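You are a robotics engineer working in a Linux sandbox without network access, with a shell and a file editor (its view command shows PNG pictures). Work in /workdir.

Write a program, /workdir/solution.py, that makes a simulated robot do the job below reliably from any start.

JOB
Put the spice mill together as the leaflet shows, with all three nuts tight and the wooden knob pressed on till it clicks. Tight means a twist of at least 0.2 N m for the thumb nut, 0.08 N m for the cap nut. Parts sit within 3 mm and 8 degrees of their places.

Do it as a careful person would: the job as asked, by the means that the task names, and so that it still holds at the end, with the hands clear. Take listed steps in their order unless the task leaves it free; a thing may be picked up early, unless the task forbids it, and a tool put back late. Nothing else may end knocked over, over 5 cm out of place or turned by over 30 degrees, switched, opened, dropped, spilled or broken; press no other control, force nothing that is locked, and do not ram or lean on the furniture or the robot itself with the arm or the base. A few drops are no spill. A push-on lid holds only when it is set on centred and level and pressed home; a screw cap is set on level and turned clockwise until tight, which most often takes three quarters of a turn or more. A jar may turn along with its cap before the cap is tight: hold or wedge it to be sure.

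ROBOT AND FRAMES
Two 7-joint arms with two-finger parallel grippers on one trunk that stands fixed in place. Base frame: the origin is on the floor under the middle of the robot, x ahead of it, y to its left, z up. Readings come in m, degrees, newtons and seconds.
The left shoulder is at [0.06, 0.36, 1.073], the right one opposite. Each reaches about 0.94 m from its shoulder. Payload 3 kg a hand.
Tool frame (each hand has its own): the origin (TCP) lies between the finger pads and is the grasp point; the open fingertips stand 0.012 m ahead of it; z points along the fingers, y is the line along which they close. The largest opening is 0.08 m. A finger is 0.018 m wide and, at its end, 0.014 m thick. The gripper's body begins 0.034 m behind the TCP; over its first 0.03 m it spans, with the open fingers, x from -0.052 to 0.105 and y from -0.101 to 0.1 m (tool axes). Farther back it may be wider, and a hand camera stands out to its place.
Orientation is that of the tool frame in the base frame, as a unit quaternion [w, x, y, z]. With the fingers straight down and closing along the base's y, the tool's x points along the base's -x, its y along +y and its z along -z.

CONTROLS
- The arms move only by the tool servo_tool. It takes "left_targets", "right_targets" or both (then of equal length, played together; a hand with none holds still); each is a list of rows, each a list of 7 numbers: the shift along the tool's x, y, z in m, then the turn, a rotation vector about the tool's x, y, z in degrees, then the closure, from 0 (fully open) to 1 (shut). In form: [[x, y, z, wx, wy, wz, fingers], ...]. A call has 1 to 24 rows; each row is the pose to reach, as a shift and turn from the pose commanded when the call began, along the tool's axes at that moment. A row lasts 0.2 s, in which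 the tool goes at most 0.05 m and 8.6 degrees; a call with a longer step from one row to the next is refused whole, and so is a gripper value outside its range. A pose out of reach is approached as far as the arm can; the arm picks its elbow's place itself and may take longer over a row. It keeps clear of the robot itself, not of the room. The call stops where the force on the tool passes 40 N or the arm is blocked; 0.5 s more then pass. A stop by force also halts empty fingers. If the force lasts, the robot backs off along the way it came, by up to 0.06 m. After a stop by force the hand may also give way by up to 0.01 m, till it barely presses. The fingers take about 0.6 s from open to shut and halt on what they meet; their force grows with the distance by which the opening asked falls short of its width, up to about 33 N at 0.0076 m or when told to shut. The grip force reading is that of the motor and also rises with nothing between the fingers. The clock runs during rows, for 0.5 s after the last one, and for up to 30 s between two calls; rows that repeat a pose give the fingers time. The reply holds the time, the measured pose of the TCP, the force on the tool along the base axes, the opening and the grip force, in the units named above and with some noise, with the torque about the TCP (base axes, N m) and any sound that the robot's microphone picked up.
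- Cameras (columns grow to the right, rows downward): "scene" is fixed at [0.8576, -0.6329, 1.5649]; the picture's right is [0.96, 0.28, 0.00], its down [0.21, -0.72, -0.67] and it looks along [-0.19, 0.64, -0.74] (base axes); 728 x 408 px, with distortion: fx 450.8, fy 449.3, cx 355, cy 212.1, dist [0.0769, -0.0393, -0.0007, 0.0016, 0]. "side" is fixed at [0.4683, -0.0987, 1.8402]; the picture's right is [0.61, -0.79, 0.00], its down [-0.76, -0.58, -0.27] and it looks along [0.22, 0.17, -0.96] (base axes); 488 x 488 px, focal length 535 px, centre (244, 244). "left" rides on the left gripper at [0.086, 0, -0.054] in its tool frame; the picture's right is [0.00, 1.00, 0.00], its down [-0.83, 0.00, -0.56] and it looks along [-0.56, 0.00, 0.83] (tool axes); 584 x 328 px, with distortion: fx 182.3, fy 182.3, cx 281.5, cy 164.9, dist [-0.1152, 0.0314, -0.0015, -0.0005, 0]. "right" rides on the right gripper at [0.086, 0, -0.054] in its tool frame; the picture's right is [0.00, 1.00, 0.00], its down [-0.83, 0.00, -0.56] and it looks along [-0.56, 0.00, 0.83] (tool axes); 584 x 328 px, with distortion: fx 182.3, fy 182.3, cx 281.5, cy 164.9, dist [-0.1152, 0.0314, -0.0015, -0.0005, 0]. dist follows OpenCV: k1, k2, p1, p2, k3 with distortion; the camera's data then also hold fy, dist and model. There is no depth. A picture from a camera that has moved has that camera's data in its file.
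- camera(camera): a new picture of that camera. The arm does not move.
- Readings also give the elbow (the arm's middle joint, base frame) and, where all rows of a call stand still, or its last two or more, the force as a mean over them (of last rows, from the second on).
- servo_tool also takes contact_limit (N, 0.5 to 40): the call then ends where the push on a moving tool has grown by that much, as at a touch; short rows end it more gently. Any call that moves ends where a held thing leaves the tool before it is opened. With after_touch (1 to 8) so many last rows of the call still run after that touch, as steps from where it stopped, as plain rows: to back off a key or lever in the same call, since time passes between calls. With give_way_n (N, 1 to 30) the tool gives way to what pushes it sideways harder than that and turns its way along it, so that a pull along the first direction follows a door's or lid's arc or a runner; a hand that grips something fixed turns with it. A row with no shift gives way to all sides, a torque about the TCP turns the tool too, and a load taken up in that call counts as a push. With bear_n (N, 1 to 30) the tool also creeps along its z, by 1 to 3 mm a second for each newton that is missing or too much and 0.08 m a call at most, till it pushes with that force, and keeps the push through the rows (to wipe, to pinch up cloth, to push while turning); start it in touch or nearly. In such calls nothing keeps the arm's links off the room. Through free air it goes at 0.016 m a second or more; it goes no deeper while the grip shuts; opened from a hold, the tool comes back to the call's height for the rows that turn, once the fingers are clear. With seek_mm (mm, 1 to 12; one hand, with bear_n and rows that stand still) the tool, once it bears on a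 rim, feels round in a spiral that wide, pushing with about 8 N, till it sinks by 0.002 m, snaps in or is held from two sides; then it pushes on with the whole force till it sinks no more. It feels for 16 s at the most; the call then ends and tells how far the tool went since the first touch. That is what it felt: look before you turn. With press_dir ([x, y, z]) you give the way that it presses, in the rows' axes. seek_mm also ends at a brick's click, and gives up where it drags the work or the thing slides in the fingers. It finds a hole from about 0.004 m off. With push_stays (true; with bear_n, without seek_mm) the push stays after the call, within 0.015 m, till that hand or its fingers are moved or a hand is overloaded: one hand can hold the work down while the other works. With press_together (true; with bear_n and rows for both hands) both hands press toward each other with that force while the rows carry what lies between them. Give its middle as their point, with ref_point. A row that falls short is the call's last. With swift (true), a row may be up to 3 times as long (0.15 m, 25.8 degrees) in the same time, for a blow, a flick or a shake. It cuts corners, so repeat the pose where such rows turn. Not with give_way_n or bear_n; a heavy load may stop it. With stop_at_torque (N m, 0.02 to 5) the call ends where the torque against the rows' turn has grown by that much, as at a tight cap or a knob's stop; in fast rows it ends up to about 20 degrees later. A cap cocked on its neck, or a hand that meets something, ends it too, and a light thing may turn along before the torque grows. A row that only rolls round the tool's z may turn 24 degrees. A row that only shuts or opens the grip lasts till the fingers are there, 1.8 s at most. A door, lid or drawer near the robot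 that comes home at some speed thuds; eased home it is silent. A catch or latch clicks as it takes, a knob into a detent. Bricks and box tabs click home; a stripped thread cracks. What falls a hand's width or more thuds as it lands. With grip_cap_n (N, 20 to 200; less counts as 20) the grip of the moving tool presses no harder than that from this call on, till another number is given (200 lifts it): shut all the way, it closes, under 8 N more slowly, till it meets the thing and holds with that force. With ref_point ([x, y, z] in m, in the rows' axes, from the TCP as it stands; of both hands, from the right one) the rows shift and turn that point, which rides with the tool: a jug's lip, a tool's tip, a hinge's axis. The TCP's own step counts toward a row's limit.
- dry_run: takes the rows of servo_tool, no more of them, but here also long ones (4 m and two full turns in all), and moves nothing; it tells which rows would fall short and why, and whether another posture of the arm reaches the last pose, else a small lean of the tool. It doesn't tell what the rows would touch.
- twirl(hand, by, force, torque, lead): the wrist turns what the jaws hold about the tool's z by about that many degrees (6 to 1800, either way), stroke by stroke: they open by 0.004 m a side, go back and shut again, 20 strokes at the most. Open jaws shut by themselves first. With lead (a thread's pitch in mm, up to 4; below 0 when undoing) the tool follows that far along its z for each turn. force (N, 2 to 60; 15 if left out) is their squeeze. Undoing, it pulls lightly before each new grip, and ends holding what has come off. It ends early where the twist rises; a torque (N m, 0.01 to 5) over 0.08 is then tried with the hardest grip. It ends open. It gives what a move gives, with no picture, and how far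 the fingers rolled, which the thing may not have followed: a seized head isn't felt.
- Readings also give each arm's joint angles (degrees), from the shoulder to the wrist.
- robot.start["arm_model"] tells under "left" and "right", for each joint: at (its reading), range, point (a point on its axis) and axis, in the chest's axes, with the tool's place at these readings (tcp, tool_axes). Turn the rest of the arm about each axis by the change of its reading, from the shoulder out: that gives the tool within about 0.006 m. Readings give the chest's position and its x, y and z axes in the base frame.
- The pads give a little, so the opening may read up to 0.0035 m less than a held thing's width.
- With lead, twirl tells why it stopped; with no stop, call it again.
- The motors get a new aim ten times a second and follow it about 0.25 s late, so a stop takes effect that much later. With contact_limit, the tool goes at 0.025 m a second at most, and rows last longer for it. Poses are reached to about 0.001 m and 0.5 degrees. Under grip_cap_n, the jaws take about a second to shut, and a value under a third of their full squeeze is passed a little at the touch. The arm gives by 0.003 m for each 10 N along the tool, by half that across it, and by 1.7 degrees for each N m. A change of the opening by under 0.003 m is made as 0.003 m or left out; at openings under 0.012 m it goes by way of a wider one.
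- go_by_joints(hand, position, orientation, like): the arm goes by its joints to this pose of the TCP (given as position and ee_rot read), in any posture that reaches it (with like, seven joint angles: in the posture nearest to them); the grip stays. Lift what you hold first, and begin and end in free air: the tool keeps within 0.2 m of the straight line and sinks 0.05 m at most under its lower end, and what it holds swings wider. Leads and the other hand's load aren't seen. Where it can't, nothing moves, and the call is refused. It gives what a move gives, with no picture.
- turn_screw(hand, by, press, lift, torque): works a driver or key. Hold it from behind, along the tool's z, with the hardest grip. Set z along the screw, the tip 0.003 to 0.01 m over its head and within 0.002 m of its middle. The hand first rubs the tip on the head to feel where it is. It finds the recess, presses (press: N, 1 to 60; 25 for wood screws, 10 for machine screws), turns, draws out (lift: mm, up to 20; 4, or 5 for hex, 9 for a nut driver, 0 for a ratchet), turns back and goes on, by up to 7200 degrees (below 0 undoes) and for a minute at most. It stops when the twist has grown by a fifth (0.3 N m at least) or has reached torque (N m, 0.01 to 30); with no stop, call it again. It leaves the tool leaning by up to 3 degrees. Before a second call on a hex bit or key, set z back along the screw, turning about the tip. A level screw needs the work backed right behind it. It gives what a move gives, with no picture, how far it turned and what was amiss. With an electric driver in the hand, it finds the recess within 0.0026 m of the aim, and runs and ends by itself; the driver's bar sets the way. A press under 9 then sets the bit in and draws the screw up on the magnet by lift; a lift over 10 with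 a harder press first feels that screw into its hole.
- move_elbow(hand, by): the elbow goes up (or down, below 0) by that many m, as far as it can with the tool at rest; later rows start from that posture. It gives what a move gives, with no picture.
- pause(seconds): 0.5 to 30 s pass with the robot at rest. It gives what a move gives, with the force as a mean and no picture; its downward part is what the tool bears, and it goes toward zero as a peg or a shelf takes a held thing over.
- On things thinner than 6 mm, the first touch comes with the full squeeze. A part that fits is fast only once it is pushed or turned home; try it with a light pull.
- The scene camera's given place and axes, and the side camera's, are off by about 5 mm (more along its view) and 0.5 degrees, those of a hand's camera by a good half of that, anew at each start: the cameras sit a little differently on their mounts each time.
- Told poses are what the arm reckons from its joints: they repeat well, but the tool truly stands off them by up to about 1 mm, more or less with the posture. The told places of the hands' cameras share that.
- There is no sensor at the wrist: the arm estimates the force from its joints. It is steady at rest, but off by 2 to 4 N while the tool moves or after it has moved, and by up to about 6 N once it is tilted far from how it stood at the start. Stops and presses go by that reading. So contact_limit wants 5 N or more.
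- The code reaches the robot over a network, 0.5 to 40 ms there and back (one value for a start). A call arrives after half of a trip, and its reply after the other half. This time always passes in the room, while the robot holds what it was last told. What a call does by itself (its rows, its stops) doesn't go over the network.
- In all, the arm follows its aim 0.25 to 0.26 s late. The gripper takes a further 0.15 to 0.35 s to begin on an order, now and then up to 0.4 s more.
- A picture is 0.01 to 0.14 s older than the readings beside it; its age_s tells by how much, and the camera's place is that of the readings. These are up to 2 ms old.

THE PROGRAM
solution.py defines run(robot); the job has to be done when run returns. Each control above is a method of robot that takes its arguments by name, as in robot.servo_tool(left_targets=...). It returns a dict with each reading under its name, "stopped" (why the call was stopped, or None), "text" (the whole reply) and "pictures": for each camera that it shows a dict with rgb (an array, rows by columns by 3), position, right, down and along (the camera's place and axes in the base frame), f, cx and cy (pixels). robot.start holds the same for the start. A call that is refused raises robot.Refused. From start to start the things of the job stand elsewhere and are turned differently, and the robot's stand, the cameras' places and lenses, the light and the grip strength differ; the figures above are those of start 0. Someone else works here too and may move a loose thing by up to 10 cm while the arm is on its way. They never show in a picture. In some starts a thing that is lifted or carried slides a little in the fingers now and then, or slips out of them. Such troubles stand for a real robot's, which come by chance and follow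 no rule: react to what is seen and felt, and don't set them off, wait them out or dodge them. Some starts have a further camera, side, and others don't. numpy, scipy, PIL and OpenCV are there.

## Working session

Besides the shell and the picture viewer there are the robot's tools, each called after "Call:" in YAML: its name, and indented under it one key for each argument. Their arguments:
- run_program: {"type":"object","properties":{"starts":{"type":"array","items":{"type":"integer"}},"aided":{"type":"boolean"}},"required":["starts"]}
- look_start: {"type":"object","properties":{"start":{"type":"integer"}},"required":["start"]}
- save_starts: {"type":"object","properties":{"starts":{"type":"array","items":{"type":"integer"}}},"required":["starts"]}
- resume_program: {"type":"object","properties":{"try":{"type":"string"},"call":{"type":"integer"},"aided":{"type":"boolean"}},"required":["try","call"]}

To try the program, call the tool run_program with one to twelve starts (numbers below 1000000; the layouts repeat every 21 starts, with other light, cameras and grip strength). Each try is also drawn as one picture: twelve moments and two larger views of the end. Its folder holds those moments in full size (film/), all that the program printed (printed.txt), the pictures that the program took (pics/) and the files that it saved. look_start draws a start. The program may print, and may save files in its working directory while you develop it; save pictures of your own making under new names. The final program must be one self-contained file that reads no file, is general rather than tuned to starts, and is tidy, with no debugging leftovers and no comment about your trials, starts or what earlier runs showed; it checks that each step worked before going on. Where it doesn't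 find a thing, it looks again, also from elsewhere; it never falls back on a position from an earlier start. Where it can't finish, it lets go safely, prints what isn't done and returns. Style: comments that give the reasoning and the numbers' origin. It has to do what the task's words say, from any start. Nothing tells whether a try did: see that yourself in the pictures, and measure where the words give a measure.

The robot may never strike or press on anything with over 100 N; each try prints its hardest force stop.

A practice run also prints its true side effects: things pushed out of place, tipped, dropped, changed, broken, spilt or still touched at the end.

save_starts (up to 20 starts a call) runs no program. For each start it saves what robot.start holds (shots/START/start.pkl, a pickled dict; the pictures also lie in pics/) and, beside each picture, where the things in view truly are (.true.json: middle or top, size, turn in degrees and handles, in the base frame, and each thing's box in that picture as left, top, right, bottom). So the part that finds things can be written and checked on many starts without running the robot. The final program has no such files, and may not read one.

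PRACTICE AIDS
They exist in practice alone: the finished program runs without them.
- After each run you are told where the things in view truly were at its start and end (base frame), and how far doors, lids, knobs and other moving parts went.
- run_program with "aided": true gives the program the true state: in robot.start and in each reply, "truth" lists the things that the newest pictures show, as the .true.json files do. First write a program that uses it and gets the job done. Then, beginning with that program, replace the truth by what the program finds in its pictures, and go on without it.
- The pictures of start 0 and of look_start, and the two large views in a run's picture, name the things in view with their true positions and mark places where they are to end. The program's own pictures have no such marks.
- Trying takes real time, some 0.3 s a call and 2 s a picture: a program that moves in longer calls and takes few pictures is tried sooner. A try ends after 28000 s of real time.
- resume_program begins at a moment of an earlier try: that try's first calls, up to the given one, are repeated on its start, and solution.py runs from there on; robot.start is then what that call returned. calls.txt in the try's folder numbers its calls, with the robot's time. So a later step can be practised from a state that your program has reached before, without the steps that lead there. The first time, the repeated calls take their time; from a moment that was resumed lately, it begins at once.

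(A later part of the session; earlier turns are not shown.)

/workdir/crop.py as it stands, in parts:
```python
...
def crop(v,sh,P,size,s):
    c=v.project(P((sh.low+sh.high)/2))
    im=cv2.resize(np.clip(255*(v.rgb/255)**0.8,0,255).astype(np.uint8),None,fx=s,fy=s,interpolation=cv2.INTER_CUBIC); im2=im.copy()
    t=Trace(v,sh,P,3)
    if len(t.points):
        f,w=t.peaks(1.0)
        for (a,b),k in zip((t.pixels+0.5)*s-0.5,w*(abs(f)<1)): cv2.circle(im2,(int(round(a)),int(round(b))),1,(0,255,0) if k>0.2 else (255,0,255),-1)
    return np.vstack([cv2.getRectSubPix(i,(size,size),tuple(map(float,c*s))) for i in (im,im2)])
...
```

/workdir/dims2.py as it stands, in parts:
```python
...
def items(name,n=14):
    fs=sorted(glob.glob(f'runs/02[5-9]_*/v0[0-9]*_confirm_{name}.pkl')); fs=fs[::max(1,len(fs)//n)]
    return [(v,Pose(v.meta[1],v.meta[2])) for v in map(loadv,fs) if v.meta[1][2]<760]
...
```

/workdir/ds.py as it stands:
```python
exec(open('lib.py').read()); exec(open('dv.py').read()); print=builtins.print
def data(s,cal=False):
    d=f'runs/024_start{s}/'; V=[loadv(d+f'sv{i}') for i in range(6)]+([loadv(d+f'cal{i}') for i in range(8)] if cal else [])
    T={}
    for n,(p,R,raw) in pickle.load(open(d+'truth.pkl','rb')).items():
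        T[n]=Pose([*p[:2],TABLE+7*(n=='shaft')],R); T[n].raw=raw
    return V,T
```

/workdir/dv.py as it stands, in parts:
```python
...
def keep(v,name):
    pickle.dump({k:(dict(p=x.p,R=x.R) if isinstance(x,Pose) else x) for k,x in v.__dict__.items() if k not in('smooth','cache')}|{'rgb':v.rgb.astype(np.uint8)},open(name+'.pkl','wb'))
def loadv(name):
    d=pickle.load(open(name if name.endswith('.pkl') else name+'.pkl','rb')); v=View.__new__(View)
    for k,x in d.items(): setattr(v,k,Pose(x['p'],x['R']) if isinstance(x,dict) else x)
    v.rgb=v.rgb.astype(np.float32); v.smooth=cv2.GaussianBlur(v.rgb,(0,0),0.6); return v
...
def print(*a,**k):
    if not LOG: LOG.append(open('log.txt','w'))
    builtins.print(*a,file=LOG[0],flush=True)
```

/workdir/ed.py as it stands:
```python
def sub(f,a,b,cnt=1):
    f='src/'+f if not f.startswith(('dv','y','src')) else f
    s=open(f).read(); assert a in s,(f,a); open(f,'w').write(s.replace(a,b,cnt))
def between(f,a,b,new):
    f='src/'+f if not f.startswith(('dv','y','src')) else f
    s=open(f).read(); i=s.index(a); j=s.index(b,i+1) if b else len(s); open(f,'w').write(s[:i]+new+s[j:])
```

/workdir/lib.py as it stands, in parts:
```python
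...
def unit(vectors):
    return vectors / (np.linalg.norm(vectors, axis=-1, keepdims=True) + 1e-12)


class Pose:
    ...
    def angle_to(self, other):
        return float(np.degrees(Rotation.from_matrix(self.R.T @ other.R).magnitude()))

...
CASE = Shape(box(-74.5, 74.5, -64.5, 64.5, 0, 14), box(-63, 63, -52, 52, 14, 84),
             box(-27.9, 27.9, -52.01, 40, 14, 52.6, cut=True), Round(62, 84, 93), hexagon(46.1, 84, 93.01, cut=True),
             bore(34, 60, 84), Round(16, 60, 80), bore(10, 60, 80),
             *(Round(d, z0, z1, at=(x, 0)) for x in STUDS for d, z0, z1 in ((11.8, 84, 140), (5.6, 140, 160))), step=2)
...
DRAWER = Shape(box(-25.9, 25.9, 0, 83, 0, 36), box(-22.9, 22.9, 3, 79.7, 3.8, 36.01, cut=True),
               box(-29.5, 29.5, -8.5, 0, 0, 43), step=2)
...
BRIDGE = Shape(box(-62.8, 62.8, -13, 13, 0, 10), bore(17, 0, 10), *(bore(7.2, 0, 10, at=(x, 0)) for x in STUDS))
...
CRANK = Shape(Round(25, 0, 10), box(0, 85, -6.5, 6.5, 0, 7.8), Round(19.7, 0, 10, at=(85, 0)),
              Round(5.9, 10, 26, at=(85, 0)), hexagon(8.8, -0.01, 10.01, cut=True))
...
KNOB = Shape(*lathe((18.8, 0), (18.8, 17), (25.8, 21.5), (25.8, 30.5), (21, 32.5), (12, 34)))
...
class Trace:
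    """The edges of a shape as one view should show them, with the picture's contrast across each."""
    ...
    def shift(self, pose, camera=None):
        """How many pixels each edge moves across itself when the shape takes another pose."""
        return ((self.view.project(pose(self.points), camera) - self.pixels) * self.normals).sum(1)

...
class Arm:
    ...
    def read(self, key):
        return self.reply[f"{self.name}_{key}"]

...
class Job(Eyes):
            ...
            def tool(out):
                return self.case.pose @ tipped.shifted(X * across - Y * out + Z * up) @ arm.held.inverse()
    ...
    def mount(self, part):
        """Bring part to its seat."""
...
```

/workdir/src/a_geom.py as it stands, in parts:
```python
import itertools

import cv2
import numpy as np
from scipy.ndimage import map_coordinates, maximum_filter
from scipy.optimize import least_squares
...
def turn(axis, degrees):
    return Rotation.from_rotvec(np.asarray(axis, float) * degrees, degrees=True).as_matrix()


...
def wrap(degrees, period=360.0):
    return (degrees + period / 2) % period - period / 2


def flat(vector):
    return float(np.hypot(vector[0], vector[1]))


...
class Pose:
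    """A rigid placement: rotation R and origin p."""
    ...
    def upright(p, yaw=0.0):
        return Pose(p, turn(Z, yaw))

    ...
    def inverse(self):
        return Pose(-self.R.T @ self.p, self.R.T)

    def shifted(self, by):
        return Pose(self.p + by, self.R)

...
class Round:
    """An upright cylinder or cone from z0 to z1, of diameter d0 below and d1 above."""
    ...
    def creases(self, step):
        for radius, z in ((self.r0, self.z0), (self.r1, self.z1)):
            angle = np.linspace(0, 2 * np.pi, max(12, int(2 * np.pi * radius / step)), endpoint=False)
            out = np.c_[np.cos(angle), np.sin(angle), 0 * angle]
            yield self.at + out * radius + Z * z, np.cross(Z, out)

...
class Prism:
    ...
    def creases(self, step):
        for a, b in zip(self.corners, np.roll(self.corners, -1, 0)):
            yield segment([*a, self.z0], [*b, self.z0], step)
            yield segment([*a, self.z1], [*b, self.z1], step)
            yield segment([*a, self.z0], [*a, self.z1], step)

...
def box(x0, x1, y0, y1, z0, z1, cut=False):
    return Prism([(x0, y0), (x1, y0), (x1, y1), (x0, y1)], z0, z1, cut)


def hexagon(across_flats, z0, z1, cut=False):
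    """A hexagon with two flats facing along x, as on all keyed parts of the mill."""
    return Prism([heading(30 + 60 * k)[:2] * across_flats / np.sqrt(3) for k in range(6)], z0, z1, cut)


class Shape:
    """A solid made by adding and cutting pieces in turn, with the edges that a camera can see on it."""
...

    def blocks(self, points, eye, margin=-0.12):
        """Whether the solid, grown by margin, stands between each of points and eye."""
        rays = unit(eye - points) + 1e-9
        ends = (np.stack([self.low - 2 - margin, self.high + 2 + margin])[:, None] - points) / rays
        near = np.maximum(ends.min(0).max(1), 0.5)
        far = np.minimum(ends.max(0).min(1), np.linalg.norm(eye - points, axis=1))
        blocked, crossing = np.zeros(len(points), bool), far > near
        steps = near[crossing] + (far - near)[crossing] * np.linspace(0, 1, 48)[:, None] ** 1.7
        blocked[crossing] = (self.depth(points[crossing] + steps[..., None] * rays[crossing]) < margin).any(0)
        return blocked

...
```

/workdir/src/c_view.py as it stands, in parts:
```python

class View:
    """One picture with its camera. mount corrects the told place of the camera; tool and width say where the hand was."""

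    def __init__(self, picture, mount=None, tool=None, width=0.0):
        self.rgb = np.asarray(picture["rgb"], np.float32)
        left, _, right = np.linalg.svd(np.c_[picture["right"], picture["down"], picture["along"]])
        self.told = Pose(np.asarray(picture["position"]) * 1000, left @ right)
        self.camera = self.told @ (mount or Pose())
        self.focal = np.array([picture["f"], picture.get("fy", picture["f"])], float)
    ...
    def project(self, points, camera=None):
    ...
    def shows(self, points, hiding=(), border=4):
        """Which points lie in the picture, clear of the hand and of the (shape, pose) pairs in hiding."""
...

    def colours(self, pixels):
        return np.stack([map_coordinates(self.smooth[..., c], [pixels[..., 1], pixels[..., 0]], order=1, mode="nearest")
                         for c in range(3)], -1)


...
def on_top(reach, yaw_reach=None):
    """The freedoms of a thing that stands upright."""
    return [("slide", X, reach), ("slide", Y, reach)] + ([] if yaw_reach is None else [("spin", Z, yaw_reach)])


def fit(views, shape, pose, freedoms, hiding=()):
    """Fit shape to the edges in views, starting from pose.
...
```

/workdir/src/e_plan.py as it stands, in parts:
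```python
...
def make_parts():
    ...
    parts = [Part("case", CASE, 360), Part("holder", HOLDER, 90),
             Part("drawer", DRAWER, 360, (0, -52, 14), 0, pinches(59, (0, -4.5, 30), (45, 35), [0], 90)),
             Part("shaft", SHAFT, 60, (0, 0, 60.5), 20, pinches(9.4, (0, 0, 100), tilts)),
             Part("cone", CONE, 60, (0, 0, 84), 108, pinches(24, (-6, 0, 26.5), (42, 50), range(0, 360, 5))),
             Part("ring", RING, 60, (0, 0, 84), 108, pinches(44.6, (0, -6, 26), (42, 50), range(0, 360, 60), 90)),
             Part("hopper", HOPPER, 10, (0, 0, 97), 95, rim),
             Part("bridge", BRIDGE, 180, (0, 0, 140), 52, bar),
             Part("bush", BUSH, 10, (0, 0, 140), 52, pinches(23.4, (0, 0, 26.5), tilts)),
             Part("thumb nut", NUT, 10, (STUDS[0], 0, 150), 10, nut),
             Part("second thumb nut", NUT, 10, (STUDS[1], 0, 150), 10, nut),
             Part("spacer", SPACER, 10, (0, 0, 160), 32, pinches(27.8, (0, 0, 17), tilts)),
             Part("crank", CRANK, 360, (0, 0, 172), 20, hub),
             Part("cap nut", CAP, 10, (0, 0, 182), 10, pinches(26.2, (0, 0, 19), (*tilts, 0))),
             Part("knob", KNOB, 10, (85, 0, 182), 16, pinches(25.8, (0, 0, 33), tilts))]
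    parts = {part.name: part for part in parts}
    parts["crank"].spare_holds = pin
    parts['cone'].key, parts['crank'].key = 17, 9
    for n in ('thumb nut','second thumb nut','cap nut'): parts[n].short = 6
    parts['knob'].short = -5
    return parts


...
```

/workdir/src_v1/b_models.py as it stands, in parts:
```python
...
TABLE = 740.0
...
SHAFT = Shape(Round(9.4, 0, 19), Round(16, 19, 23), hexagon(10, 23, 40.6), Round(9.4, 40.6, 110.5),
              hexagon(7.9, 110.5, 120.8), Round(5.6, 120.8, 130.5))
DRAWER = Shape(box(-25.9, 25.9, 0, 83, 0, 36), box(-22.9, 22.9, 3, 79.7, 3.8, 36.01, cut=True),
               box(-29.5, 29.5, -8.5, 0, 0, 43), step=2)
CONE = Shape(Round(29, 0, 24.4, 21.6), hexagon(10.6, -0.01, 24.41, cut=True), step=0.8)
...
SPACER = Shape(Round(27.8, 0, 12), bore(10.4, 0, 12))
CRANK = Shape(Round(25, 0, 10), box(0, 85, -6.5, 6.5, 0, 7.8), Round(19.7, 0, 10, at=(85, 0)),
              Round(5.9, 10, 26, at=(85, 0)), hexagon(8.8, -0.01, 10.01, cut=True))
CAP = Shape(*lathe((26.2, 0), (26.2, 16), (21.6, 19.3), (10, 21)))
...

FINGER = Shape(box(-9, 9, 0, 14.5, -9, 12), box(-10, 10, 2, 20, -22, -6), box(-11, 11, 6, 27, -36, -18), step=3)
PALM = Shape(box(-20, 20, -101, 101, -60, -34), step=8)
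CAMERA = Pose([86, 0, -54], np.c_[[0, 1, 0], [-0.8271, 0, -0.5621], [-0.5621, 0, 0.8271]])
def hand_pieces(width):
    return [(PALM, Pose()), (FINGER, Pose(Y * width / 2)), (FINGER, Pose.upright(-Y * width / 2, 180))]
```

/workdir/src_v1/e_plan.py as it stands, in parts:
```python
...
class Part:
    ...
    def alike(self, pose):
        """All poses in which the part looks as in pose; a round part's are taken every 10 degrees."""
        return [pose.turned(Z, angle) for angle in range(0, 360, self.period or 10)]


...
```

View /workdir/tmp/o.png

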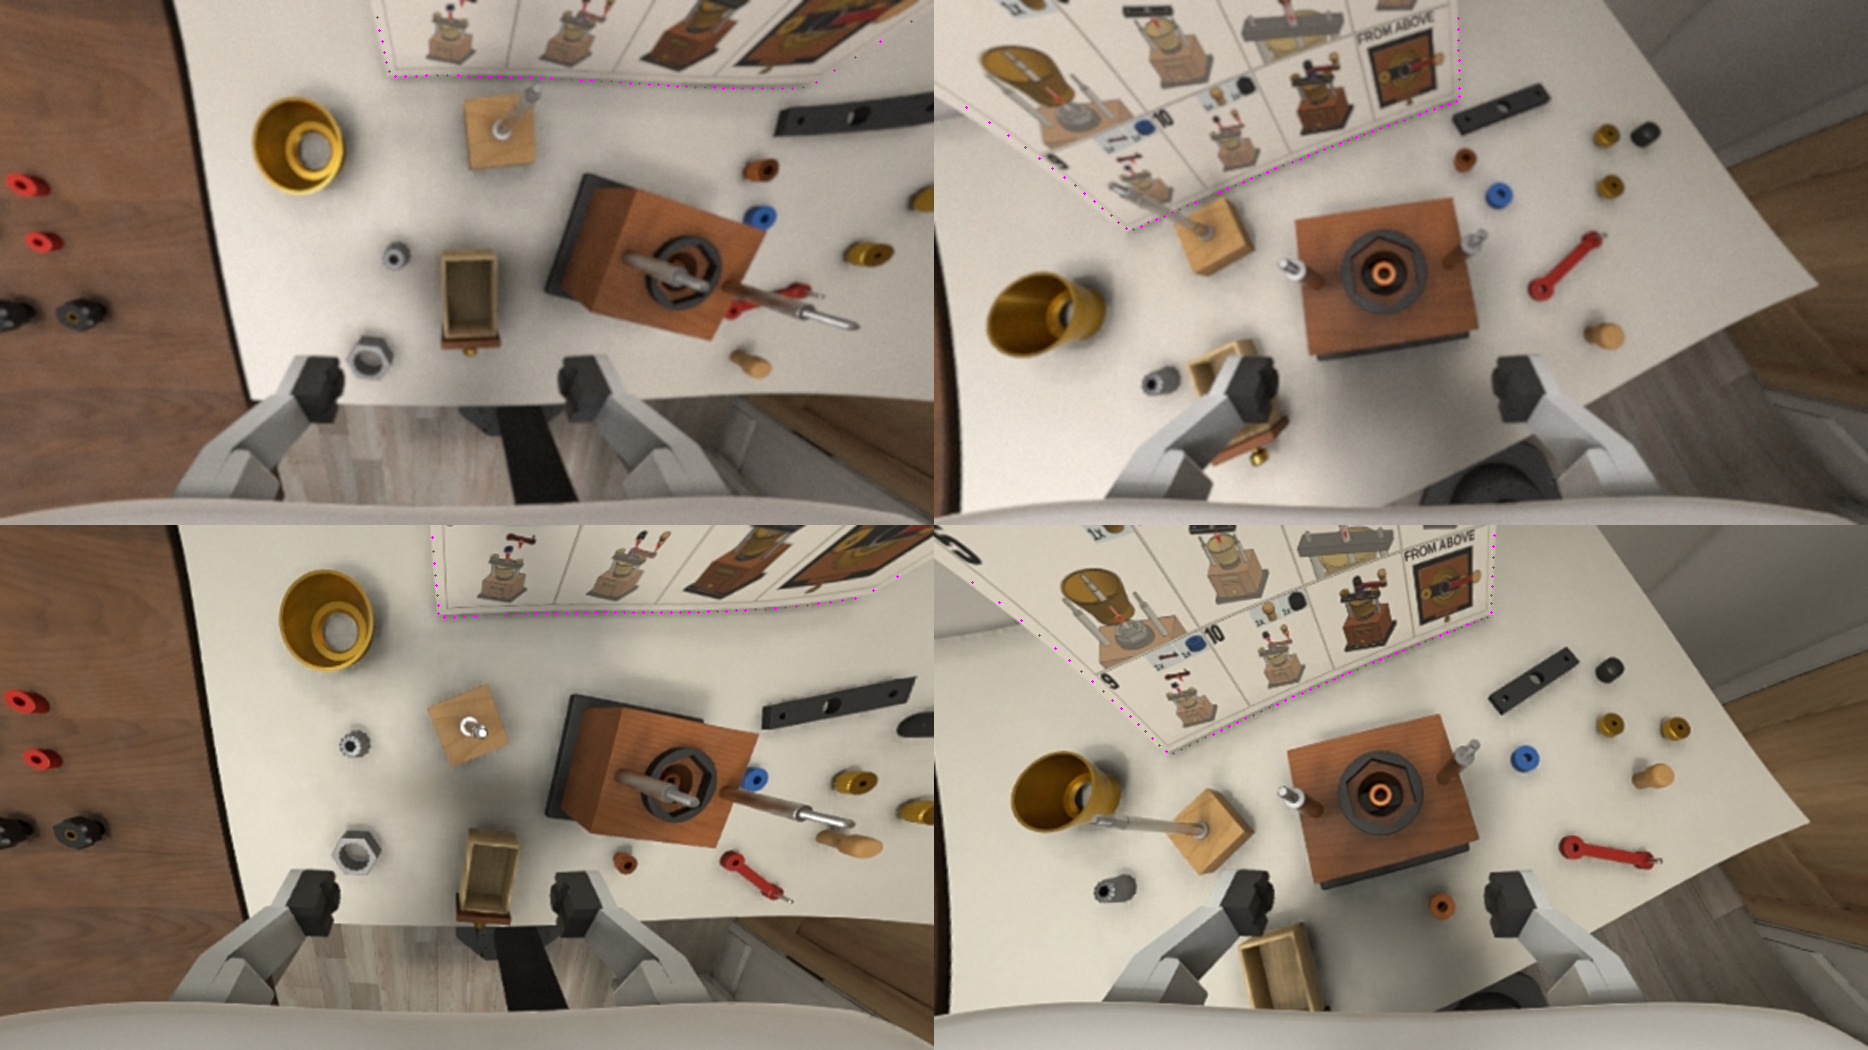

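```bash
cd /workdir; cat > e_.py <<'E'
from ed import *
sub('b_models.py','''DRAWER = Shape(box(-25.9, 25.9, 0, 83, 0, 36), box(-22.9, 22.9, 3, 79.7, 3.8, 36.01, cut=True),
               box(-29.5, 29.5, -8.5, 0, 0, 43), step=2)''','''DRAWER = Shape(box(-26, 26, 0, 83, 0, 36), box(-22.7, 22.7, 3.5, 80.2, 1.5, 36.01, cut=True),
               box(-29.5, 29.5, -8.8, 0, 0, 43), box(-7.9, 7.9, -25.5, -16.2, 19, 24), step=2)''')
sub('b_models.py','''CRANK = Shape(Round(25, 0, 10), box(0, 85, -6.5, 6.5, 0, 7.8), Round(19.7, 0, 10, at=(85, 0)),
              Round(5.9, 10, 26, at=(85, 0)), hexagon(8.8, -0.01, 10.01, cut=True))''','''CRANK = Shape(Round(24.3, 0, 10), box(0, 85, -6.2, 6.2, 0, 8.3), Round(19.5, 0, 10, at=(85, 0)),
              Round(5.5, 10, 26, at=(85, 0)), hexagon(8.6, -0.01, 10.01, cut=True))''')
sub('b_models.py','''
FINGER =''','''LEAFLET, LEAFLET_LEAN = Shape(box(-210, 210, 0, 4, 0, 306), step=5), 30

FINGER =''')
sub('a_geom.py','import itertools\n','import itertools\nfrom functools import cached_property\n')
sub('a_geom.py','''    def blocks(''','''    @cached_property
    def corners(self):
        """For each added piece, points whose hull it is."""
        return [np.vstack([line for line, _ in piece.creases(self.step)]) for piece in self.pieces if not piece.cut]

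    @property
    def middle(self):
        return self.skin.mean(0)

    def blocks(''')
sub('c_view.py','''    def colours(''','''    def silhouette(self, shape, pose):
        mask = np.zeros(self.rgb.shape[:2], np.uint8)
        for corners in shape.corners:
            pixels = np.clip(self.project(pose(corners)), -3000, 3000)
            cv2.fillConvexPoly(mask, cv2.convexHull(np.rint(pixels * 8).astype(np.int32)), 1, shift=3)
        return mask

    def uncovered(self, hiding):
        """1 where the picture shows neither the hand nor one of the (shape, pose) pairs in hiding."""
        hand = [(shape, self.tool @ pose) for shape, pose in hand_pieces(self.width)]
        return 1 - np.float32(grown(np.max([self.silhouette(*thing) for thing in (*hand, *hiding)], axis=0), 1))

    @cached_property
    def tones(self):
        """Each pixel's hue, saturation and brightness against the table, which is the brightest large surface."""
        least = self.smooth.min(2)
        low, high = np.percentile(least, (70, 95))
        white = np.median(self.smooth[(least >= low) & (least <= high)], axis=0)
        rgb = np.float32(self.smooth * white.mean() / white)
        hsv = cv2.cvtColor(rgb, cv2.COLOR_RGB2HSV)
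        # Closing wipes out dark parts, up to 45 pixels wide, and keeps the arms' broad shadows.
        table = cv2.morphologyEx(cv2.medianBlur(np.uint8(np.clip(rgb.min(2), 0, 255)), 9), cv2.MORPH_CLOSE, np.ones((45, 45), np.uint8))
        return hsv[..., 0], hsv[..., 1], rgb.mean(2) / (cv2.blur(np.float32(table), (15, 15)) + 1)

    def colours(''')
sub('c_view.py','class View:','''def grown(mask, pixels):
    return cv2.dilate(mask, cv2.getStructuringElement(cv2.MORPH_ELLIPSE, (2 * pixels + 1,) * 2))


class View:''')
sub('dv.py',"if k not in('smooth','cache')","if k not in('smooth','cache','tones')")
E
python e_.py
cat > src/f_find.py <<'E'


def ramp(values, zero, one):
    return np.clip((values - zero) / (one - zero), 0, 1)


def hued(centre, width, least, most=2.0):
    return lambda hue, saturation, _: (np.exp(-0.5 * (wrap(hue - centre) / width) ** 2) * ramp(saturation, least - 0.15, least)
                                       * ramp(saturation, most + 0.2, most))


# How much a pixel's hue, saturation and brightness look like each material. Glints on metal are paler and yellower.
MATERIALS = {"dark wood": hued(21, 6, 0.35), "pale wood": hued(34, 5, 0.28, 0.52), "red": hued(2, 8, 0.4), "blue": hued(220, 15, 0.3),
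             "brass": lambda *tones: np.maximum(hued(40, 5, 0.55)(*tones), hued(57, 7, 0.25)(*tones)),
             "bronze": lambda *tones: np.maximum(hued(22, 5, 0.4)(*tones), hued(32, 5, 0.3)(*tones) * ramp(tones[2], 0.8, 1)),
             "iron": lambda _, saturation, light: ramp(saturation, 0.3, 0.18) * ramp(light, 0.65, 0.45),
             "steel": lambda _, saturation, light: ramp(saturation, 0.25, 0.14) * ramp(abs(light - 1), 0.1, 0.3) * ramp(light, 0.15, 0.35),
             "table": lambda _, saturation, light: ramp(saturation, 0.25, 0.12) * ramp(light, 0.55, 0.85)}
# The table top as far as the arms get, in cells of 2 mm.
CELL = 2.0
CELLS = np.stack(np.meshgrid(np.arange(500, 1060, CELL), np.arange(-520, 560, CELL), [TABLE], indexing="ij"), -1)[:, :, 0]


def rests(shape, period):
    """The ways in which shape can lie on a table, least tilted first, as poses with its middle over the origin."""
    found, points = [], shape.points - shape.middle
    for toward in range(0, min(period, 271), 90):
        turns = [turn(Y, tilt) @ turn(Z, -toward) for tilt in range(-12, 193)]
        height = np.array([-(points @ R[2]).min() for R in turns])
        # A rest is a least height of the middle that a tilt of 12 degrees either way doesn't undercut.
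        found += [Pose(Z * height[i] - turns[i] @ shape.middle, turns[i]) for i in range(12, 193) if height[i] == height[i - 12:i + 13].min()]
    found.sort(key=lambda rest: rest.lean)
    return [rest for i, rest in enumerate(found) if all(rest.R[2] @ other.R[2] < 0.97 for other in found[:i])]


def stencil(points):
    """A filter that is 1 in all over the footprint of points, and one that is so over a band round it."""
    half = int(np.hypot(*points[:, :2].T).max() / CELL) + 6
    inside = np.zeros((2 * half + 1,) * 2, np.uint8)
    inside[tuple(np.rint(points[:, :2].T / CELL).astype(int) + half)] = 1
    inside = cv2.morphologyEx(inside, cv2.MORPH_CLOSE, np.ones((3, 3), np.uint8))
    filled = np.uint8(binary_fill_holes(inside))
    band = grown(filled, 4) - grown(filled, 1)
    return np.float32(inside / inside.sum()), np.float32(band / band.sum())


class Search:
    """Looks for one part in several views, among the pixels that the (shape, pose) pairs in hiding leave open."""

    def __init__(self, views, part, hiding):
        self.views, self.part, self.hiding = views, part, hiding
        self.layers = [np.float32(np.dstack([MATERIALS[part.material](*view.tones), 1 - MATERIALS["table"](*view.tones), np.ones(view.rgb.shape[:2])])
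                                  * view.uncovered(hiding)[..., None]) for view in views]

    def swept(self, level):
        """The part's colour, and all that isn't table, laid onto a plane over the table. What truly lies
        in that plane falls onto itself from every view. Nearer and steeper views count more."""
        points, total = CELLS + Z * level, 0
        for view, layers in zip(self.views, self.layers):
            rays = view.camera.p - points
            weight = (rays[..., 2] / np.linalg.norm(rays, axis=-1)) ** 4 * (300 / rays[..., 2]) ** 2
            total = total + cv2.remap(layers, np.float32(view.project(points)), None, cv2.INTER_LINEAR) * weight[..., None]
        return (np.float32(total[..., i] / (total[..., 2] + 0.05)) for i in (0, 1))

    def guesses(self, rest, count):
        """Poses at the best few places for the footprint of the part at rest, each with the yaws that fit there."""
        skin = rest(self.part.shape.skin)
        colour, clutter = self.swept(np.percentile(skin[:, 2], 70))
        yaws = np.arange(0, self.part.period if rest.lean < 1 or rest.lean > 179 else 360, 10 if self.part.shape.radius > 35 else 15)
        scores = np.array([cv2.filter2D(colour, -1, inside) - 0.6 * cv2.filter2D(clutter, -1, band)
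                           for inside, band in (stencil(skin @ turn(Z, yaw).T) for yaw in yaws)])
        best = scores.max(0)
        peaks = np.argwhere((best == maximum_filter(best, 13)) & (best > max(0.05, 0.5 * best.max())))
        for i, j in sorted(peaks, key=lambda peak: -best[tuple(peak)])[:count]:
            near = scores[:, max(i - 5, 0):i + 6, max(j - 5, 0):j + 6]
            for k in np.flatnonzero(near.max((1, 2)) > 0.85 * best[i, j]):
                di, dj = np.unravel_index(near[k].argmax(), near[k].shape)
                yield Pose.upright(CELLS[max(i - 5, 0) + di, max(j - 5, 0) + dj], yaws[k]) @ rest

    def judge(self, pose, reach=4):
        """Fit the edges from a guess; returns the merit, from 0 to 1, and the pose. Edges and colour count alike."""
        shape = self.part.shape
        middle, skin = pose(shape.middle), pose(shape.skin[::7])
        hiding = [(other, place) for other, place in self.hiding if flat(place.p - middle) < 200]
        worth = [view.shows(skin, hiding).mean() / np.linalg.norm(view.camera.p - middle) for view in self.views]
        chosen = [i for i in np.argsort(worth)[-3:] if worth[i] > 0.3 * max(worth)]
        spins = self.part.period > 10 or 1 < pose.lean < 179
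        pose, quality = fit([self.views[i] for i in chosen], shape, pose, on_top(reach) + [("spin", Z, 8, middle)] * spins, hiding)
        inside, outside = np.zeros(3), np.zeros(3)
        for i in chosen:
            mask = self.views[i].silhouette(shape, pose)
            inside += self.layers[i][mask > 0].sum(0)
            outside += self.layers[i][grown(mask, 4) > grown(mask, 1)].sum(0)
        return (quality + inside[0] / (inside[2] + 1) - outside[0] / (outside[2] + 1)) / 2, pose

    def best(self, rests, count=3):
        return max((self.judge(pose) for rest in rests for pose in self.guesses(rest, count)), key=lambda found: found[0], default=(0, None))


def find_leaflet(views, hiding):
    """The leaflet's pose, or None: on its plane, and on no other, the print from all views falls together."""
    details = []
    for view in views:
        grey = np.log(view.rgb.mean(2) + 10)
        details.append((cv2.GaussianBlur(grey, (0, 0), 1.5) - cv2.GaussianBlur(grey, (0, 0), 6)) * view.uncovered(hiding))
    board = np.stack(np.meshgrid(np.arange(-500, 501, 5.0), [0], np.arange(25, 130, 5.0)), -1)[0]

    def agreement(pose):
        seen = np.array([cv2.remap(detail, np.float32(view.project(pose(board))), None, cv2.INTER_LINEAR) for view, detail in zip(views, details)])
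        return np.maximum(seen.sum(0) ** 2 - (seen ** 2).sum(0), 0).sum(1), (seen.sum(0) ** 2).sum() / (seen ** 2).sum()

    def standing(x, yaw):
        return Pose([x, 0, TABLE], turn(Z, yaw) @ turn(X, -LEAFLET_LEAN))

    x, yaw = max(itertools.product(range(860, 1050, 6), range(-110, -69, 3)), key=lambda option: agreement(standing(*option))[1])
    pose = max((standing(x + dx, yaw + by) for dx in range(-4, 5, 2) for by in (-1.5, 0, 1.5)), key=lambda pose: agreement(pose)[1])
    columns, gain = agreement(pose)
    middle = np.convolve(np.sqrt(columns), np.ones(83), "same").argmax()
    return (pose @ Pose(X * board[middle, 0, 0]), gain)
E
python - <<'E'
from ed import *
sub('a_geom.py','import map_coordinates','import binary_fill_holes, map_coordinates')
sub('e_plan.py','''    parts["crank"].spare_holds''','''    for material, names in (("dark wood", ["case"]), ("pale wood", ["holder", "drawer", "knob"]), ("steel", ["shaft", "cone", "ring"]),
                            ("brass", ["hopper", "thumb nut", "second thumb nut"]), ("iron", ["bridge", "cap nut"]), ("bronze", ["bush"]),
                            ("blue", ["spacer"]), ("red", ["crank"])):
        for name in names:
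            parts[name].material = material
    parts["crank"].spare_holds''')
E
./mk.sh; cat > tf.py <<'E'
exec(open('ds.py').read())
import sys
parts=make_parts()
if len(sys.argv)<2:
  for n,p in parts.items(): print(n,[(round(r.lean),r.R[2].round(1).tolist(),round(r(p.shape.middle)[2],1)) for r in rests(p.shape,p.period)])
for s in map(int,sys.argv[1:]):
    V,T=data(s,True); t0=time.time(); out=[]; hid=[]
    for n in ['case','leaflet','hopper','holder','drawer','bridge','crank','spacer','ring','bush','thumb nut','second thumb nut','knob','cap nut','cone']:
        if n=='leaflet':
            P,g=find_leaflet([V[i] for i in (1,2,3,4,5,9,13)],hid); G=T['leaflet']@Pose([0,-96.5,0]); hid.append((LEAFLET,P))
            out.append(f"leaflet {(G.inverse()@P).p[:2].round()} {wrap(P.yaw-G.yaw):.1f} g{g:.1f}"); continue
        p=parts[n]; up=Pose(-p.shape.middle*[1,1,0])
        m,P=Search(V[:6],p,hid).best([up])
        if P is None: out.append(n+' NONE'); continue
        hid.append((p.shape,P))
        if n=='holder': hid.append((SHAFT,P.shifted(Z*7)))
        G=min((T[k] for k in T if k.endswith(n.replace('second ',''))),key=lambda G:flat(G.p-P.p),default=None)
        if G is None: out.append(f'{n} ?{m:.2f}'); continue
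        e=flat(P.p-G.p); a=wrap(P.yaw-G.yaw,p.period if n!='case' else 180) if p.period>10 else 0
        out.append(f"{n[:6]} {m:.2f}"+(f" <<{e:.1f}mm {a:.0f}°>>" if e>2.2 or abs(a)>4 else ''))
    print(s,f'{time.time()-t0:.0f}s',' | '.join(out),flush=True)
E
python tf.py; time python tf.py 0 1
```

```text
case [(0, [0.0, 0.0, 1.0], np.float64(41.3)), (98, [-1.0, 0.0, -0.1], np.float64(69.0)), (98, [1.0, -0.0, -0.1], np.float64(71.0)), (100, [-0.0, -1.0, -0.2], np.float64(58.1)), (100, [0.0, 1.0, -0.2], np.float64(59.5)), (180, [-0.0, 0.0, -1.0], np.float64(118.7))]
holder [(0, [0.0, 0.0, 1.0], np.float64(13.1)), (90, [-1.0, 0.0, 0.0], np.float64(30.6)), (180, [-0.0, 0.0, -1.0], np.float64(12.9))]
drawer [(0, [0.0, 0.0, 1.0], np.float64(17.5)), (90, [-1.0, 0.0, 0.0], np.float64(29.8)), (90, [-0.0, -1.0, 0.0], np.float64(52.5)), (90, [1.0, -0.0, 0.0], np.float64(29.2)), (175, [-0.0, -0.1, -1.0], np.float64(23.0))]
shaft [(92, [-1.0, 0.0, -0.0], np.float64(6.9))]
cone [(0, [0.0, 0.0, 1.0], np.float64(11.1)), (99, [-1.0, 0.0, -0.2], np.float64(12.7)), (180, [-0.0, 0.0, -1.0], np.float64(13.3))]
ring [(0, [0.0, 0.0, 1.0], np.float64(10.8)), (90, [-1.0, 0.0, 0.0], np.float64(22.8)), (180, [-0.0, 0.0, -1.0], np.float64(10.6))]
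hopper [(0, [0.0, 0.0, 1.0], np.float64(22.4)), (75, [-1.0, 0.0, 0.3], np.float64(34.6)), (180, [-0.0, 0.0, -1.0], np.float64(19.4))]
bridge [(0, [0.0, 0.0, 1.0], np.float64(5.0)), (90, [-0.0, -1.0, 0.0], np.float64(13.0)), (180, [-0.0, 0.0, -1.0], np.float64(5.0))]
bush [(0, [0.0, 0.0, 1.0], np.float64(10.9)), (68, [-0.9, 0.0, 0.4], np.float64(11.5)), (180, [-0.0, 0.0, -1.0], np.float64(9.1))]
thumb nut [(0, [0.0, 0.0, 1.0], np.float64(8.0)), (90, [-1.0, 0.0, 0.0], np.float64(13.3)), (180, [-0.0, 0.0, -1.0], np.float64(7.0))]
second thumb nut [(0, [0.0, 0.0, 1.0], np.float64(8.0)), (90, [-1.0, 0.0, 0.0], np.float64(13.3)), (180, [-0.0, 0.0, -1.0], np.float64(7.0))]
spacer [(0, [0.0, 0.0, 1.0], np.float64(5.6)), (90, [-1.0, 0.0, 0.0], np.float64(14.2)), (180, [-0.0, 0.0, -1.0], np.float64(6.4))]
crank [(0, [0.0, 0.0, 1.0], np.float64(5.3)), (90, [-0.0, -1.0, 0.0], np.float64(12.2)), (90, [0.0, 1.0, 0.0], np.float64(12.1)), (120, [-0.0, -0.9, -0.5], np.float64(12.9)), (120, [0.0, 0.9, -0.5], np.float64(12.8)), (170, [0.2, -0.0, -1.0], np.float64(13.3))]
cap nut [(0, [0.0, 0.0, 1.0], np.float64(12.2)), (90, [-1.0, 0.0, 0.0], np.float64(13.1)), (180, [-0.0, 0.0, -1.0], np.float64(8.8))]
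knob [(0, [0.0, 0.0, 1.0], np.float64(21.6)), (81, [-1.0, 0.0, 0.2], np.float64(12.7)), (180, [-0.0, 0.0, -1.0], np.float64(12.4))]
0 20s case 0.79 | leaflet [-10.   7.] -5.0 g2.7 | hopper 0.66 | holder 0.80 | drawer 0.75 | bridge 0.89 | crank 0.76 | spacer 0.89 | ring 0.72 | bush 0.65 | thumb  0.79 | second 0.65 | knob 0.73 <<5.9mm 0°>> | cap nu 0.92 | cone 0.73 <<1.3mm -18°>>
1 20s case 0.67 | leaflet [-9.  2.] -5.0 g2.7 | hopper 0.63 | holder 0.83 | drawer 0.72 | bridge 0.88 | crank 0.63 <<3.4mm 0°>> | spacer 0.84 | ring 0.74 | bush 0.68 <<3.2mm 0°>> | thumb  0.80 | second 0.67 | knob 0.87 | cap nu 0.89 | cone 0.74
real	0m40.308s
user	0m49.142s
sys	0m1.245s
```

```bash
cd /workdir; (python tf.py 2 3 4 5 6 > tmp/a.txt & python tf.py 7 8 9 10 11 > tmp/b.txt; wait); cat tmp/a.txt tmp/b.txt; cat > tmp/c4.py <<'E'
exec(open('ds.py').read()); import crop
V,T=data(0,True); parts=make_parts()
print(T['knob'].raw,T['leaflet'].raw)
cv2.imwrite('tmp/o.png',np.hstack([crop.crop(V[i],KNOB,T['knob'],300,5) for i in (0,1,2,3)])[...,::-1])
E
python tmp/c4.py
```

```text
2 22s case 0.16 <<481.9mm -69°>> | leaflet [11. -7.] -1.0 g3.8 | hopper 0.65 | holder 0.77 | drawer 0.72 | bridge 0.87 | crank 0.67 <<82.3mm 178°>> | spacer 0.88 | ring 0.69 | bush 0.71 | thumb  0.80 | second 0.77 | knob 0.72 <<6.5mm 0°>> | cap nu 0.93 | cone 0.70 <<2.0mm 27°>>
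3 28s case 0.74 | leaflet [23. -2.] -0.5 g4.2 | hopper 0.67 | holder 0.84 | drawer 0.70 | bridge 0.84 | crank 0.73 | spacer 0.90 | ring 0.79 | bush 0.80 | thumb  0.81 | second 0.73 | knob 0.77 | cap nu 0.91 | cone 0.76
4 26s case 0.75 | leaflet [-4. -2.] 0.0 g3.6 | hopper 0.69 <<2.8mm 0°>> | holder 0.84 | drawer 0.65 <<2.5mm -1°>> | bridge 0.92 | crank 0.71 | spacer 0.92 | ring 0.75 <<3.6mm -3°>> | bush 0.79 <<2.7mm 0°>> | thumb  0.82 | second 0.80 | knob 0.85 | cap nu 0.90 | cone 0.75 <<2.7mm 11°>>
5 28s case 0.65 | leaflet [-8. -3.] -1.5 g2.9 | hopper 0.65 | holder 0.86 | drawer 0.69 | bridge 0.61 | crank 0.66 <<7.0mm 0°>> | spacer 0.64 <<4.0mm 0°>> | ring 0.68 | bush 0.50 <<3.5mm 0°>> | thumb  0.56 <<3.6mm 0°>> | second 0.55 <<4.0mm 0°>> | knob 0.68 <<5.4mm 0°>> | cap nu 0.66 <<5.7mm 0°>> | cone 0.78 <<0.8mm 12°>>
6 25s case 0.74 | leaflet [-3. -5.] -0.5 g3.1 | hopper 0.75 | holder 0.86 | drawer 0.73 <<3.1mm 1°>> | bridge 0.84 | crank 0.61 | spacer 0.86 | ring 0.73 | bush 0.70 | thumb  0.71 | second 0.70 | knob 0.74 <<2.4mm 0°>> | cap nu 0.86 | cone 0.82 <<0.9mm -7°>>
7 28s case 0.71 | leaflet [ 9. -3.] -0.5 g3.1 | hopper 0.73 | holder 0.86 | drawer 0.72 | bridge 0.70 | crank 0.57 <<6.7mm -1°>> | spacer 0.81 <<2.7mm 0°>> | ring 0.71 | bush 0.80 | thumb  0.72 | second 0.65 | knob 0.76 | cap nu 0.78 | cone 0.76 <<0.8mm 6°>>
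8 24s case 0.78 | leaflet [ 7. -3.] 0.0 g3.7 | hopper 0.76 | holder 0.87 | drawer 0.64 <<3.1mm 0°>> | bridge 0.91 | crank 0.79 | spacer 0.89 | ring 0.76 | bush 0.78 | thumb  0.79 | second 0.79 | knob 0.84 | cap nu 0.92 | cone 0.81 <<0.8mm -12°>>
9 23s case 0.76 | leaflet [ 1. -4.] 0.5 g3.6 | hopper 0.66 | holder 0.86 | drawer 0.69 | bridge 0.78 | crank 0.65 | spacer 0.83 <<2.5mm 0°>> | ring 0.70 | bush 0.77 | thumb  0.71 <<3.3mm 0°>> | second 0.62 <<2.6mm 0°>> | knob 0.83 <<3.9mm 0°>> | cap nu 0.79 <<3.2mm 0°>> | cone 0.82
10 23s case 0.20 <<517.8mm 70°>> | leaflet [-3. -7.] -1.0 g3.7 | hopper 0.71 | holder 0.78 | drawer 0.73 | bridge 0.92 | crank 0.69 | spacer 0.91 | ring 0.78 <<2.3mm -1°>> | bush 0.80 | thumb  0.82 | second 0.77 | knob 0.87 | cap nu 0.91 | cone 0.71
11 25s case 0.15 <<535.4mm 83°>> | leaflet [-84.  -5.] -1.0 g3.2 | hopper 0.58 | holder 0.79 <<2.3mm -0°>> | drawer 0.68 | bridge 0.87 <<2.9mm -0°>> | crank 0.68 | spacer 0.88 <<2.8mm 0°>> | ring 0.62 | bush 0.30 <<661.3mm 0°>> | thumb  0.82 | second 0.67 | knob 0.83 <<2.7mm 0°>> | cap nu 0.90 <<2.3mm 0°>> | cone 0.75 <<3.1mm -30°>>
{'name': 'wooden knob', 'centre': [0.597, -0.163, 0.757], 'size': [0.026, 0.026, 0.034], 'yaw': -93.0, 'tilt': 0, 'foot_top_z': [0.74, 0.774]} {'name': 'mill leaflet', 'centre': [1.01, -0.021, 0.873], 'size': [0.42, 0.193, 0.265], 'yaw': -84.0, 'tilt': 0, 'foot_top_z': [0.74, 1.005]}
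```

View /workdir/tmp/o.png

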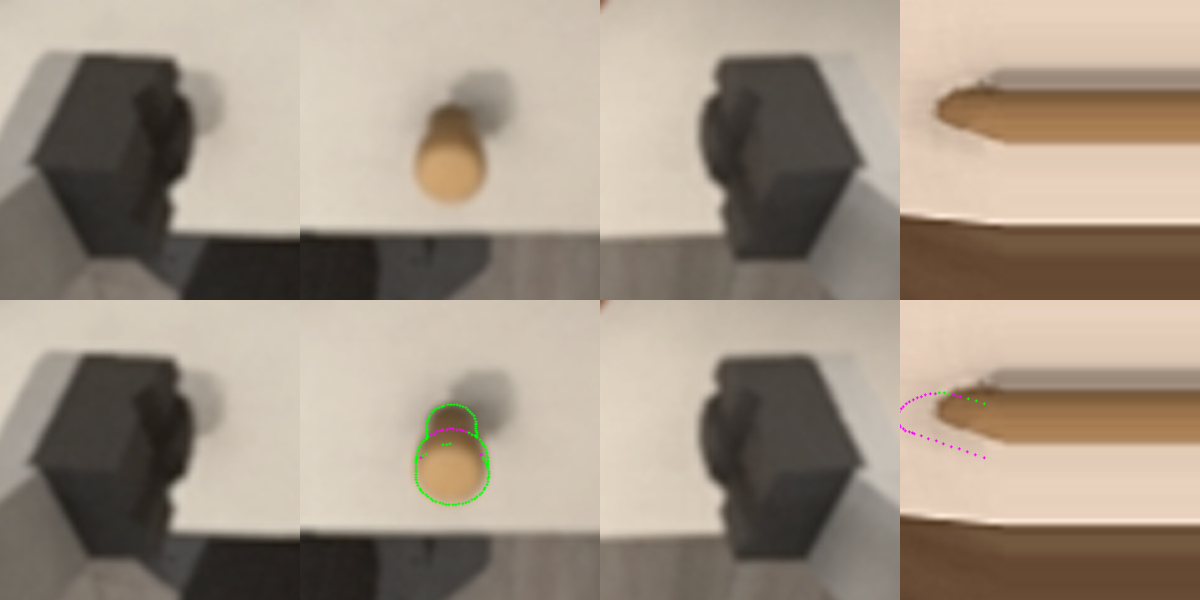

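```bash
cd /workdir; cat > tmp/c5.py <<'E'
exec(open('ds.py').read()); import glob
parts=make_parts(); R={}
for f in sorted(glob.glob('runs/02[0-8]_*/v*_sight_*.pkl')):
    v=loadv(f)
    if not hasattr(v,'meta') or v.meta[0] not in parts: continue
    p=parts[v.meta[0]]; P=Pose(v.meta[1],v.meta[2]); pads=unit(v.tool.R[:,1]*[1,1,0]); fw=np.cross(pads,Z)*-1
    Q,q=fit([v],p.shape,P,[("slide",fw,3),("slide",pads,1)]+[("spin",Z,2)]*(p.shape in (CRANK,BRIDGE,DRAWER)))
    Q2,q2=fit([v],p.shape,P,[("slide",fw,4),("slide",pads,1),("slide",Z,6)]+[("spin",Z,0)]*(p.shape in (CRANK,BRIDGE,DRAWER)))
    Q3,q3=fit([v],p.shape,Q2,[("slide",fw,1),("slide",pads,0),("slide",Z,0),("spin",pads,8,Q2(Z*p.shape.high[2]))]+[("spin",Z,0)]*(p.shape in (CRANK,BRIDGE,DRAWER)))
    R.setdefault(p.name.replace('second ',''),[]).append((f[5:16].replace('start','').split('/')[0],(Q.p-P.p)@fw,q,(Q2.p-P.p)@fw,(Q2.p-P.p)[2],q2,Q3.angle_to(P)*np.sign((Q3.R[:,2]-P.R[:,2])@fw),q3))
for n,r in R.items():
    a=np.array([x[1:] for x in r]); m=np.median(a,0); print(f'{n:10s} n={len(r)} median',m.round(1),'mad',(1.5*np.median(abs(a-m),0)).round(1))
    for x in r:
        if abs(x[4]-m[3])>2.2 or abs(x[1]-m[0])>1.5: print('      ',x[0],np.round(x[1:],2))
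E
python tmp/c5.py; grep -h mount runs/024_start5/*.txt runs/024_start7/*.txt runs/024_start9/*.txt
```

```text
drawer     n=14 median [ 0.3  0.6  0.2  1.   0.7 -0.5  0.7] mad [0.4 0.1 0.6 0.6 0.1 0.7 0. ]
       025_9 [ 1.92  0.55  0.98  2.33  0.68 -1.42  0.69]
shaft      n=14 median [0.1 0.7 0.5 1.  0.7 0.5 0.7] mad [0.4 0.1 0.5 1.1 0.  0.2 0.1]
       023_9 [ 0.42  0.67  2.72  4.22  0.69 -0.74  0.68]
       028_1 [0.14 0.55 1.04 3.27 0.62 0.44 0.63]
       028_12 [-0.06  0.57 -1.22 -3.03  0.58 -0.25  0.6 ]
cone       n=13 median [-0.   0.8 -0.3 -2.   0.8 -0.6  0.8] mad [0.3 0.  0.2 1.7 0.  0.3 0.1]
       022_11 [ 0.47  0.63 -0.69 -5.38  0.78 -1.15  0.72]
       025_7 [ 0.36  0.72 -0.34 -4.4   0.84 -0.92  0.84]
       027_12 [-2.13  0.54  1.04 -7.21  0.86  1.38  0.9 ]
ring       n=12 median [-0.2  0.8 -0.3 -0.8  0.8 -1.5  0.8] mad [0.9 0.1 1.  1.4 0.  0.7 0. ]
       025_13 [ 2.12  0.76  2.   -0.7   0.76 -1.22  0.76]
hopper     n=12 median [1.6 0.6 1.5 3.1 0.8 0.8 0.8] mad [0.4 0.1 0.5 1.  0.  0.3 0. ]
bridge     n=12 median [-0.2  0.8  0.3  0.4  0.9  0.5  0.9] mad [0.5 0.1 0.3 0.8 0.  0.2 0. ]
       023_4 [-2.01  0.82 -1.72 -1.42  0.87  2.41  0.93]
       025_13 [-2.35  0.84 -1.34  1.26  0.95  0.35  0.94]
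bush       n=12 median [ 0.1  0.9 -0.2 -0.7  0.9 -1.8  0.9] mad [0.3 0.  0.3 0.2 0.  1.4 0. ]
thumb nut  n=17 median [ 0.2  0.9  0.1 -0.2  0.9 -2.1  0.9] mad [0.2 0.  0.5 0.5 0.1 0.3 0. ]
spacer     n=8 median [ 0.   1.   0.2  0.4  1.  -1.8  0.9] mad [0.  0.  0.2 0.3 0.  0.5 0. ]
crank      n=7 median [-0.5  0.5 -0.2  0.9  0.5 -1.5  0.5] mad [1.  0.1 1.6 0.7 0.2 5.1 0.2]
cap nut    n=7 median [-0.5  0.8  0.1  1.6  0.9 -0.5  0.9] mad [1.  0.  0.7 0.1 0.1 3.  0.1]
knob       n=7 median [-0.3  0.7  0.7  1.9  0.7  3.   0.7] mad [0.4 0.  0.4 1.  0.  1.9 0.1]
       028_1 [-0.12  0.76  1.95  4.14  0.67  2.34  0.71]
mount right [ 6.14 -1.27  5.44] [ 0.25 -0.69  1.22] [753.3  57.9 740. ] yaw -63.4 lean 0.0 0.89
mount left [-1.51  0.51 -6.37] [-0.4   0.18  0.57] [752.4  56.9 740. ] yaw -62.1 lean 0.0 0.93
mount right [ 1.9  -2.13 -1.24] [ 0.02 -0.6   0.39] [805.3  92.1 740. ] yaw -88.6 lean 0.0 0.93
mount left [-0.4   1.21 -2.9 ] [-0.32  0.13 -0.12] [804.3  91.6 740. ] yaw -88.1 lean 0.0 0.89
mount right [2.8  2.24 1.31] [-0.03  0.43 -0.57] [756.1  68.7 740. ] yaw -77.8 lean 0.0 0.88
mount left [-0.28 -2.61  3.21] [-0.16 -0.03  0.06] [755.1  70.  740. ] yaw -78.2 lean 0.0 0.9
```

```bash
cd /workdir; cat > tmp/c6.py <<'E'
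exec(open('ds.py').read())
parts=make_parts()
for s in (0,2,5,7,9,11):
    V,T=data(s,True); o=[]
    for idx in ((0,1,2,6,7,8,9),(3,4,5,10,11,12,13)):
        W=[V[i] for i in idx]; m0=W[0].told.inverse()@W[0].camera; mount=m0
        for spread in (3,2,1.5,1,0.8):
            tr=[(Trace(v,parts[n].shape,P,int(2*spread)+2,[(CASE,T['case'])] if n!='case' else []),P) for v in W for n,P in T.items() if n in parts and n not in('shaft',)]
            tr=[(t,P) for t,P in tr if len(t.points)>5]
            F,w=(np.concatenate(c) for c in zip(*(t.peaks(spread) for t,_ in tr)))
            mv=lambda a: mount@Pose(a[:3],Rotation.from_rotvec(a[3:],degrees=True).as_matrix())
            b=least_squares(lambda a:w*(np.concatenate([t.shift(P,t.view.told@mv(a)) for t,P in tr])-F),np.zeros(6),loss='cauchy',f_scale=.5*spread); mount=mv(b.x)
            for v in W: v.camera=v.told@mount
        d=m0.inverse()@mount; o.append(f"true {mount.p.round(1)} err {d.p.round(1)} {Rotation.from_matrix(d.R).as_rotvec(degrees=True).round(2)} q{((abs(b.fun)<1)*np.minimum(1,3*w)).mean():.2f}")
    print(s,*o,sep=' | ',flush=True)
E
python tmp/c6.py
```

```text
0 | true [ 0.4  2.4 -1.9] err [0.1 1.7 0.9] [ 0.15 -0.04 -0.12] q0.81 | true [1.5 1.2 6.3] err [ 1.4 -0.3  1. ] [-0.06 -0.34  0.5 ] q0.89
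2 | true [0.8 0.3 1. ] err [-0.1  0.6  0.7] [ 0.12  0.06 -0.21] q0.88 | true [ 2.6 -2.4  0.1] err [-1.2 -0.5  1.3] [ 0.04  0.13 -0.63] q0.76
5 | true [ 3.2 -1.9  6.5] err [-3.  -0.5  1.1] [-0.    0.97 -1.35] q0.78 | true [-1.   1.7 -5.6] err [0.5 1.1 0.8] [ 0.31 -0.08 -0.35] q0.83
7 | true [ 0.6 -0.7 -0.5] err [-1.2  1.5  0.8] [ 0.11  0.44 -0.63] q0.80 | true [-0.2  1.9 -2. ] err [0.2 0.7 0.9] [ 0.14  0.01 -0.11] q0.88
9 | true [4.  2.9 2.8] err [1.2 0.7 1.5] [-0.07 -0.38  0.51] q0.78 | true [ 0.5 -1.1  4. ] err [0.7 1.5 0.8] [ 0.37 -0.03  0.12] q0.82
11 | true [2.4 2.6 8.2] err [0.2 2.6 1.3] [ 0.08 -0.02 -0.05] q0.73 | true [-1.2 -1.  -5.5] err [-1.5  1.5  1.3] [ 0.27  0.41 -0.55] q0.77
```

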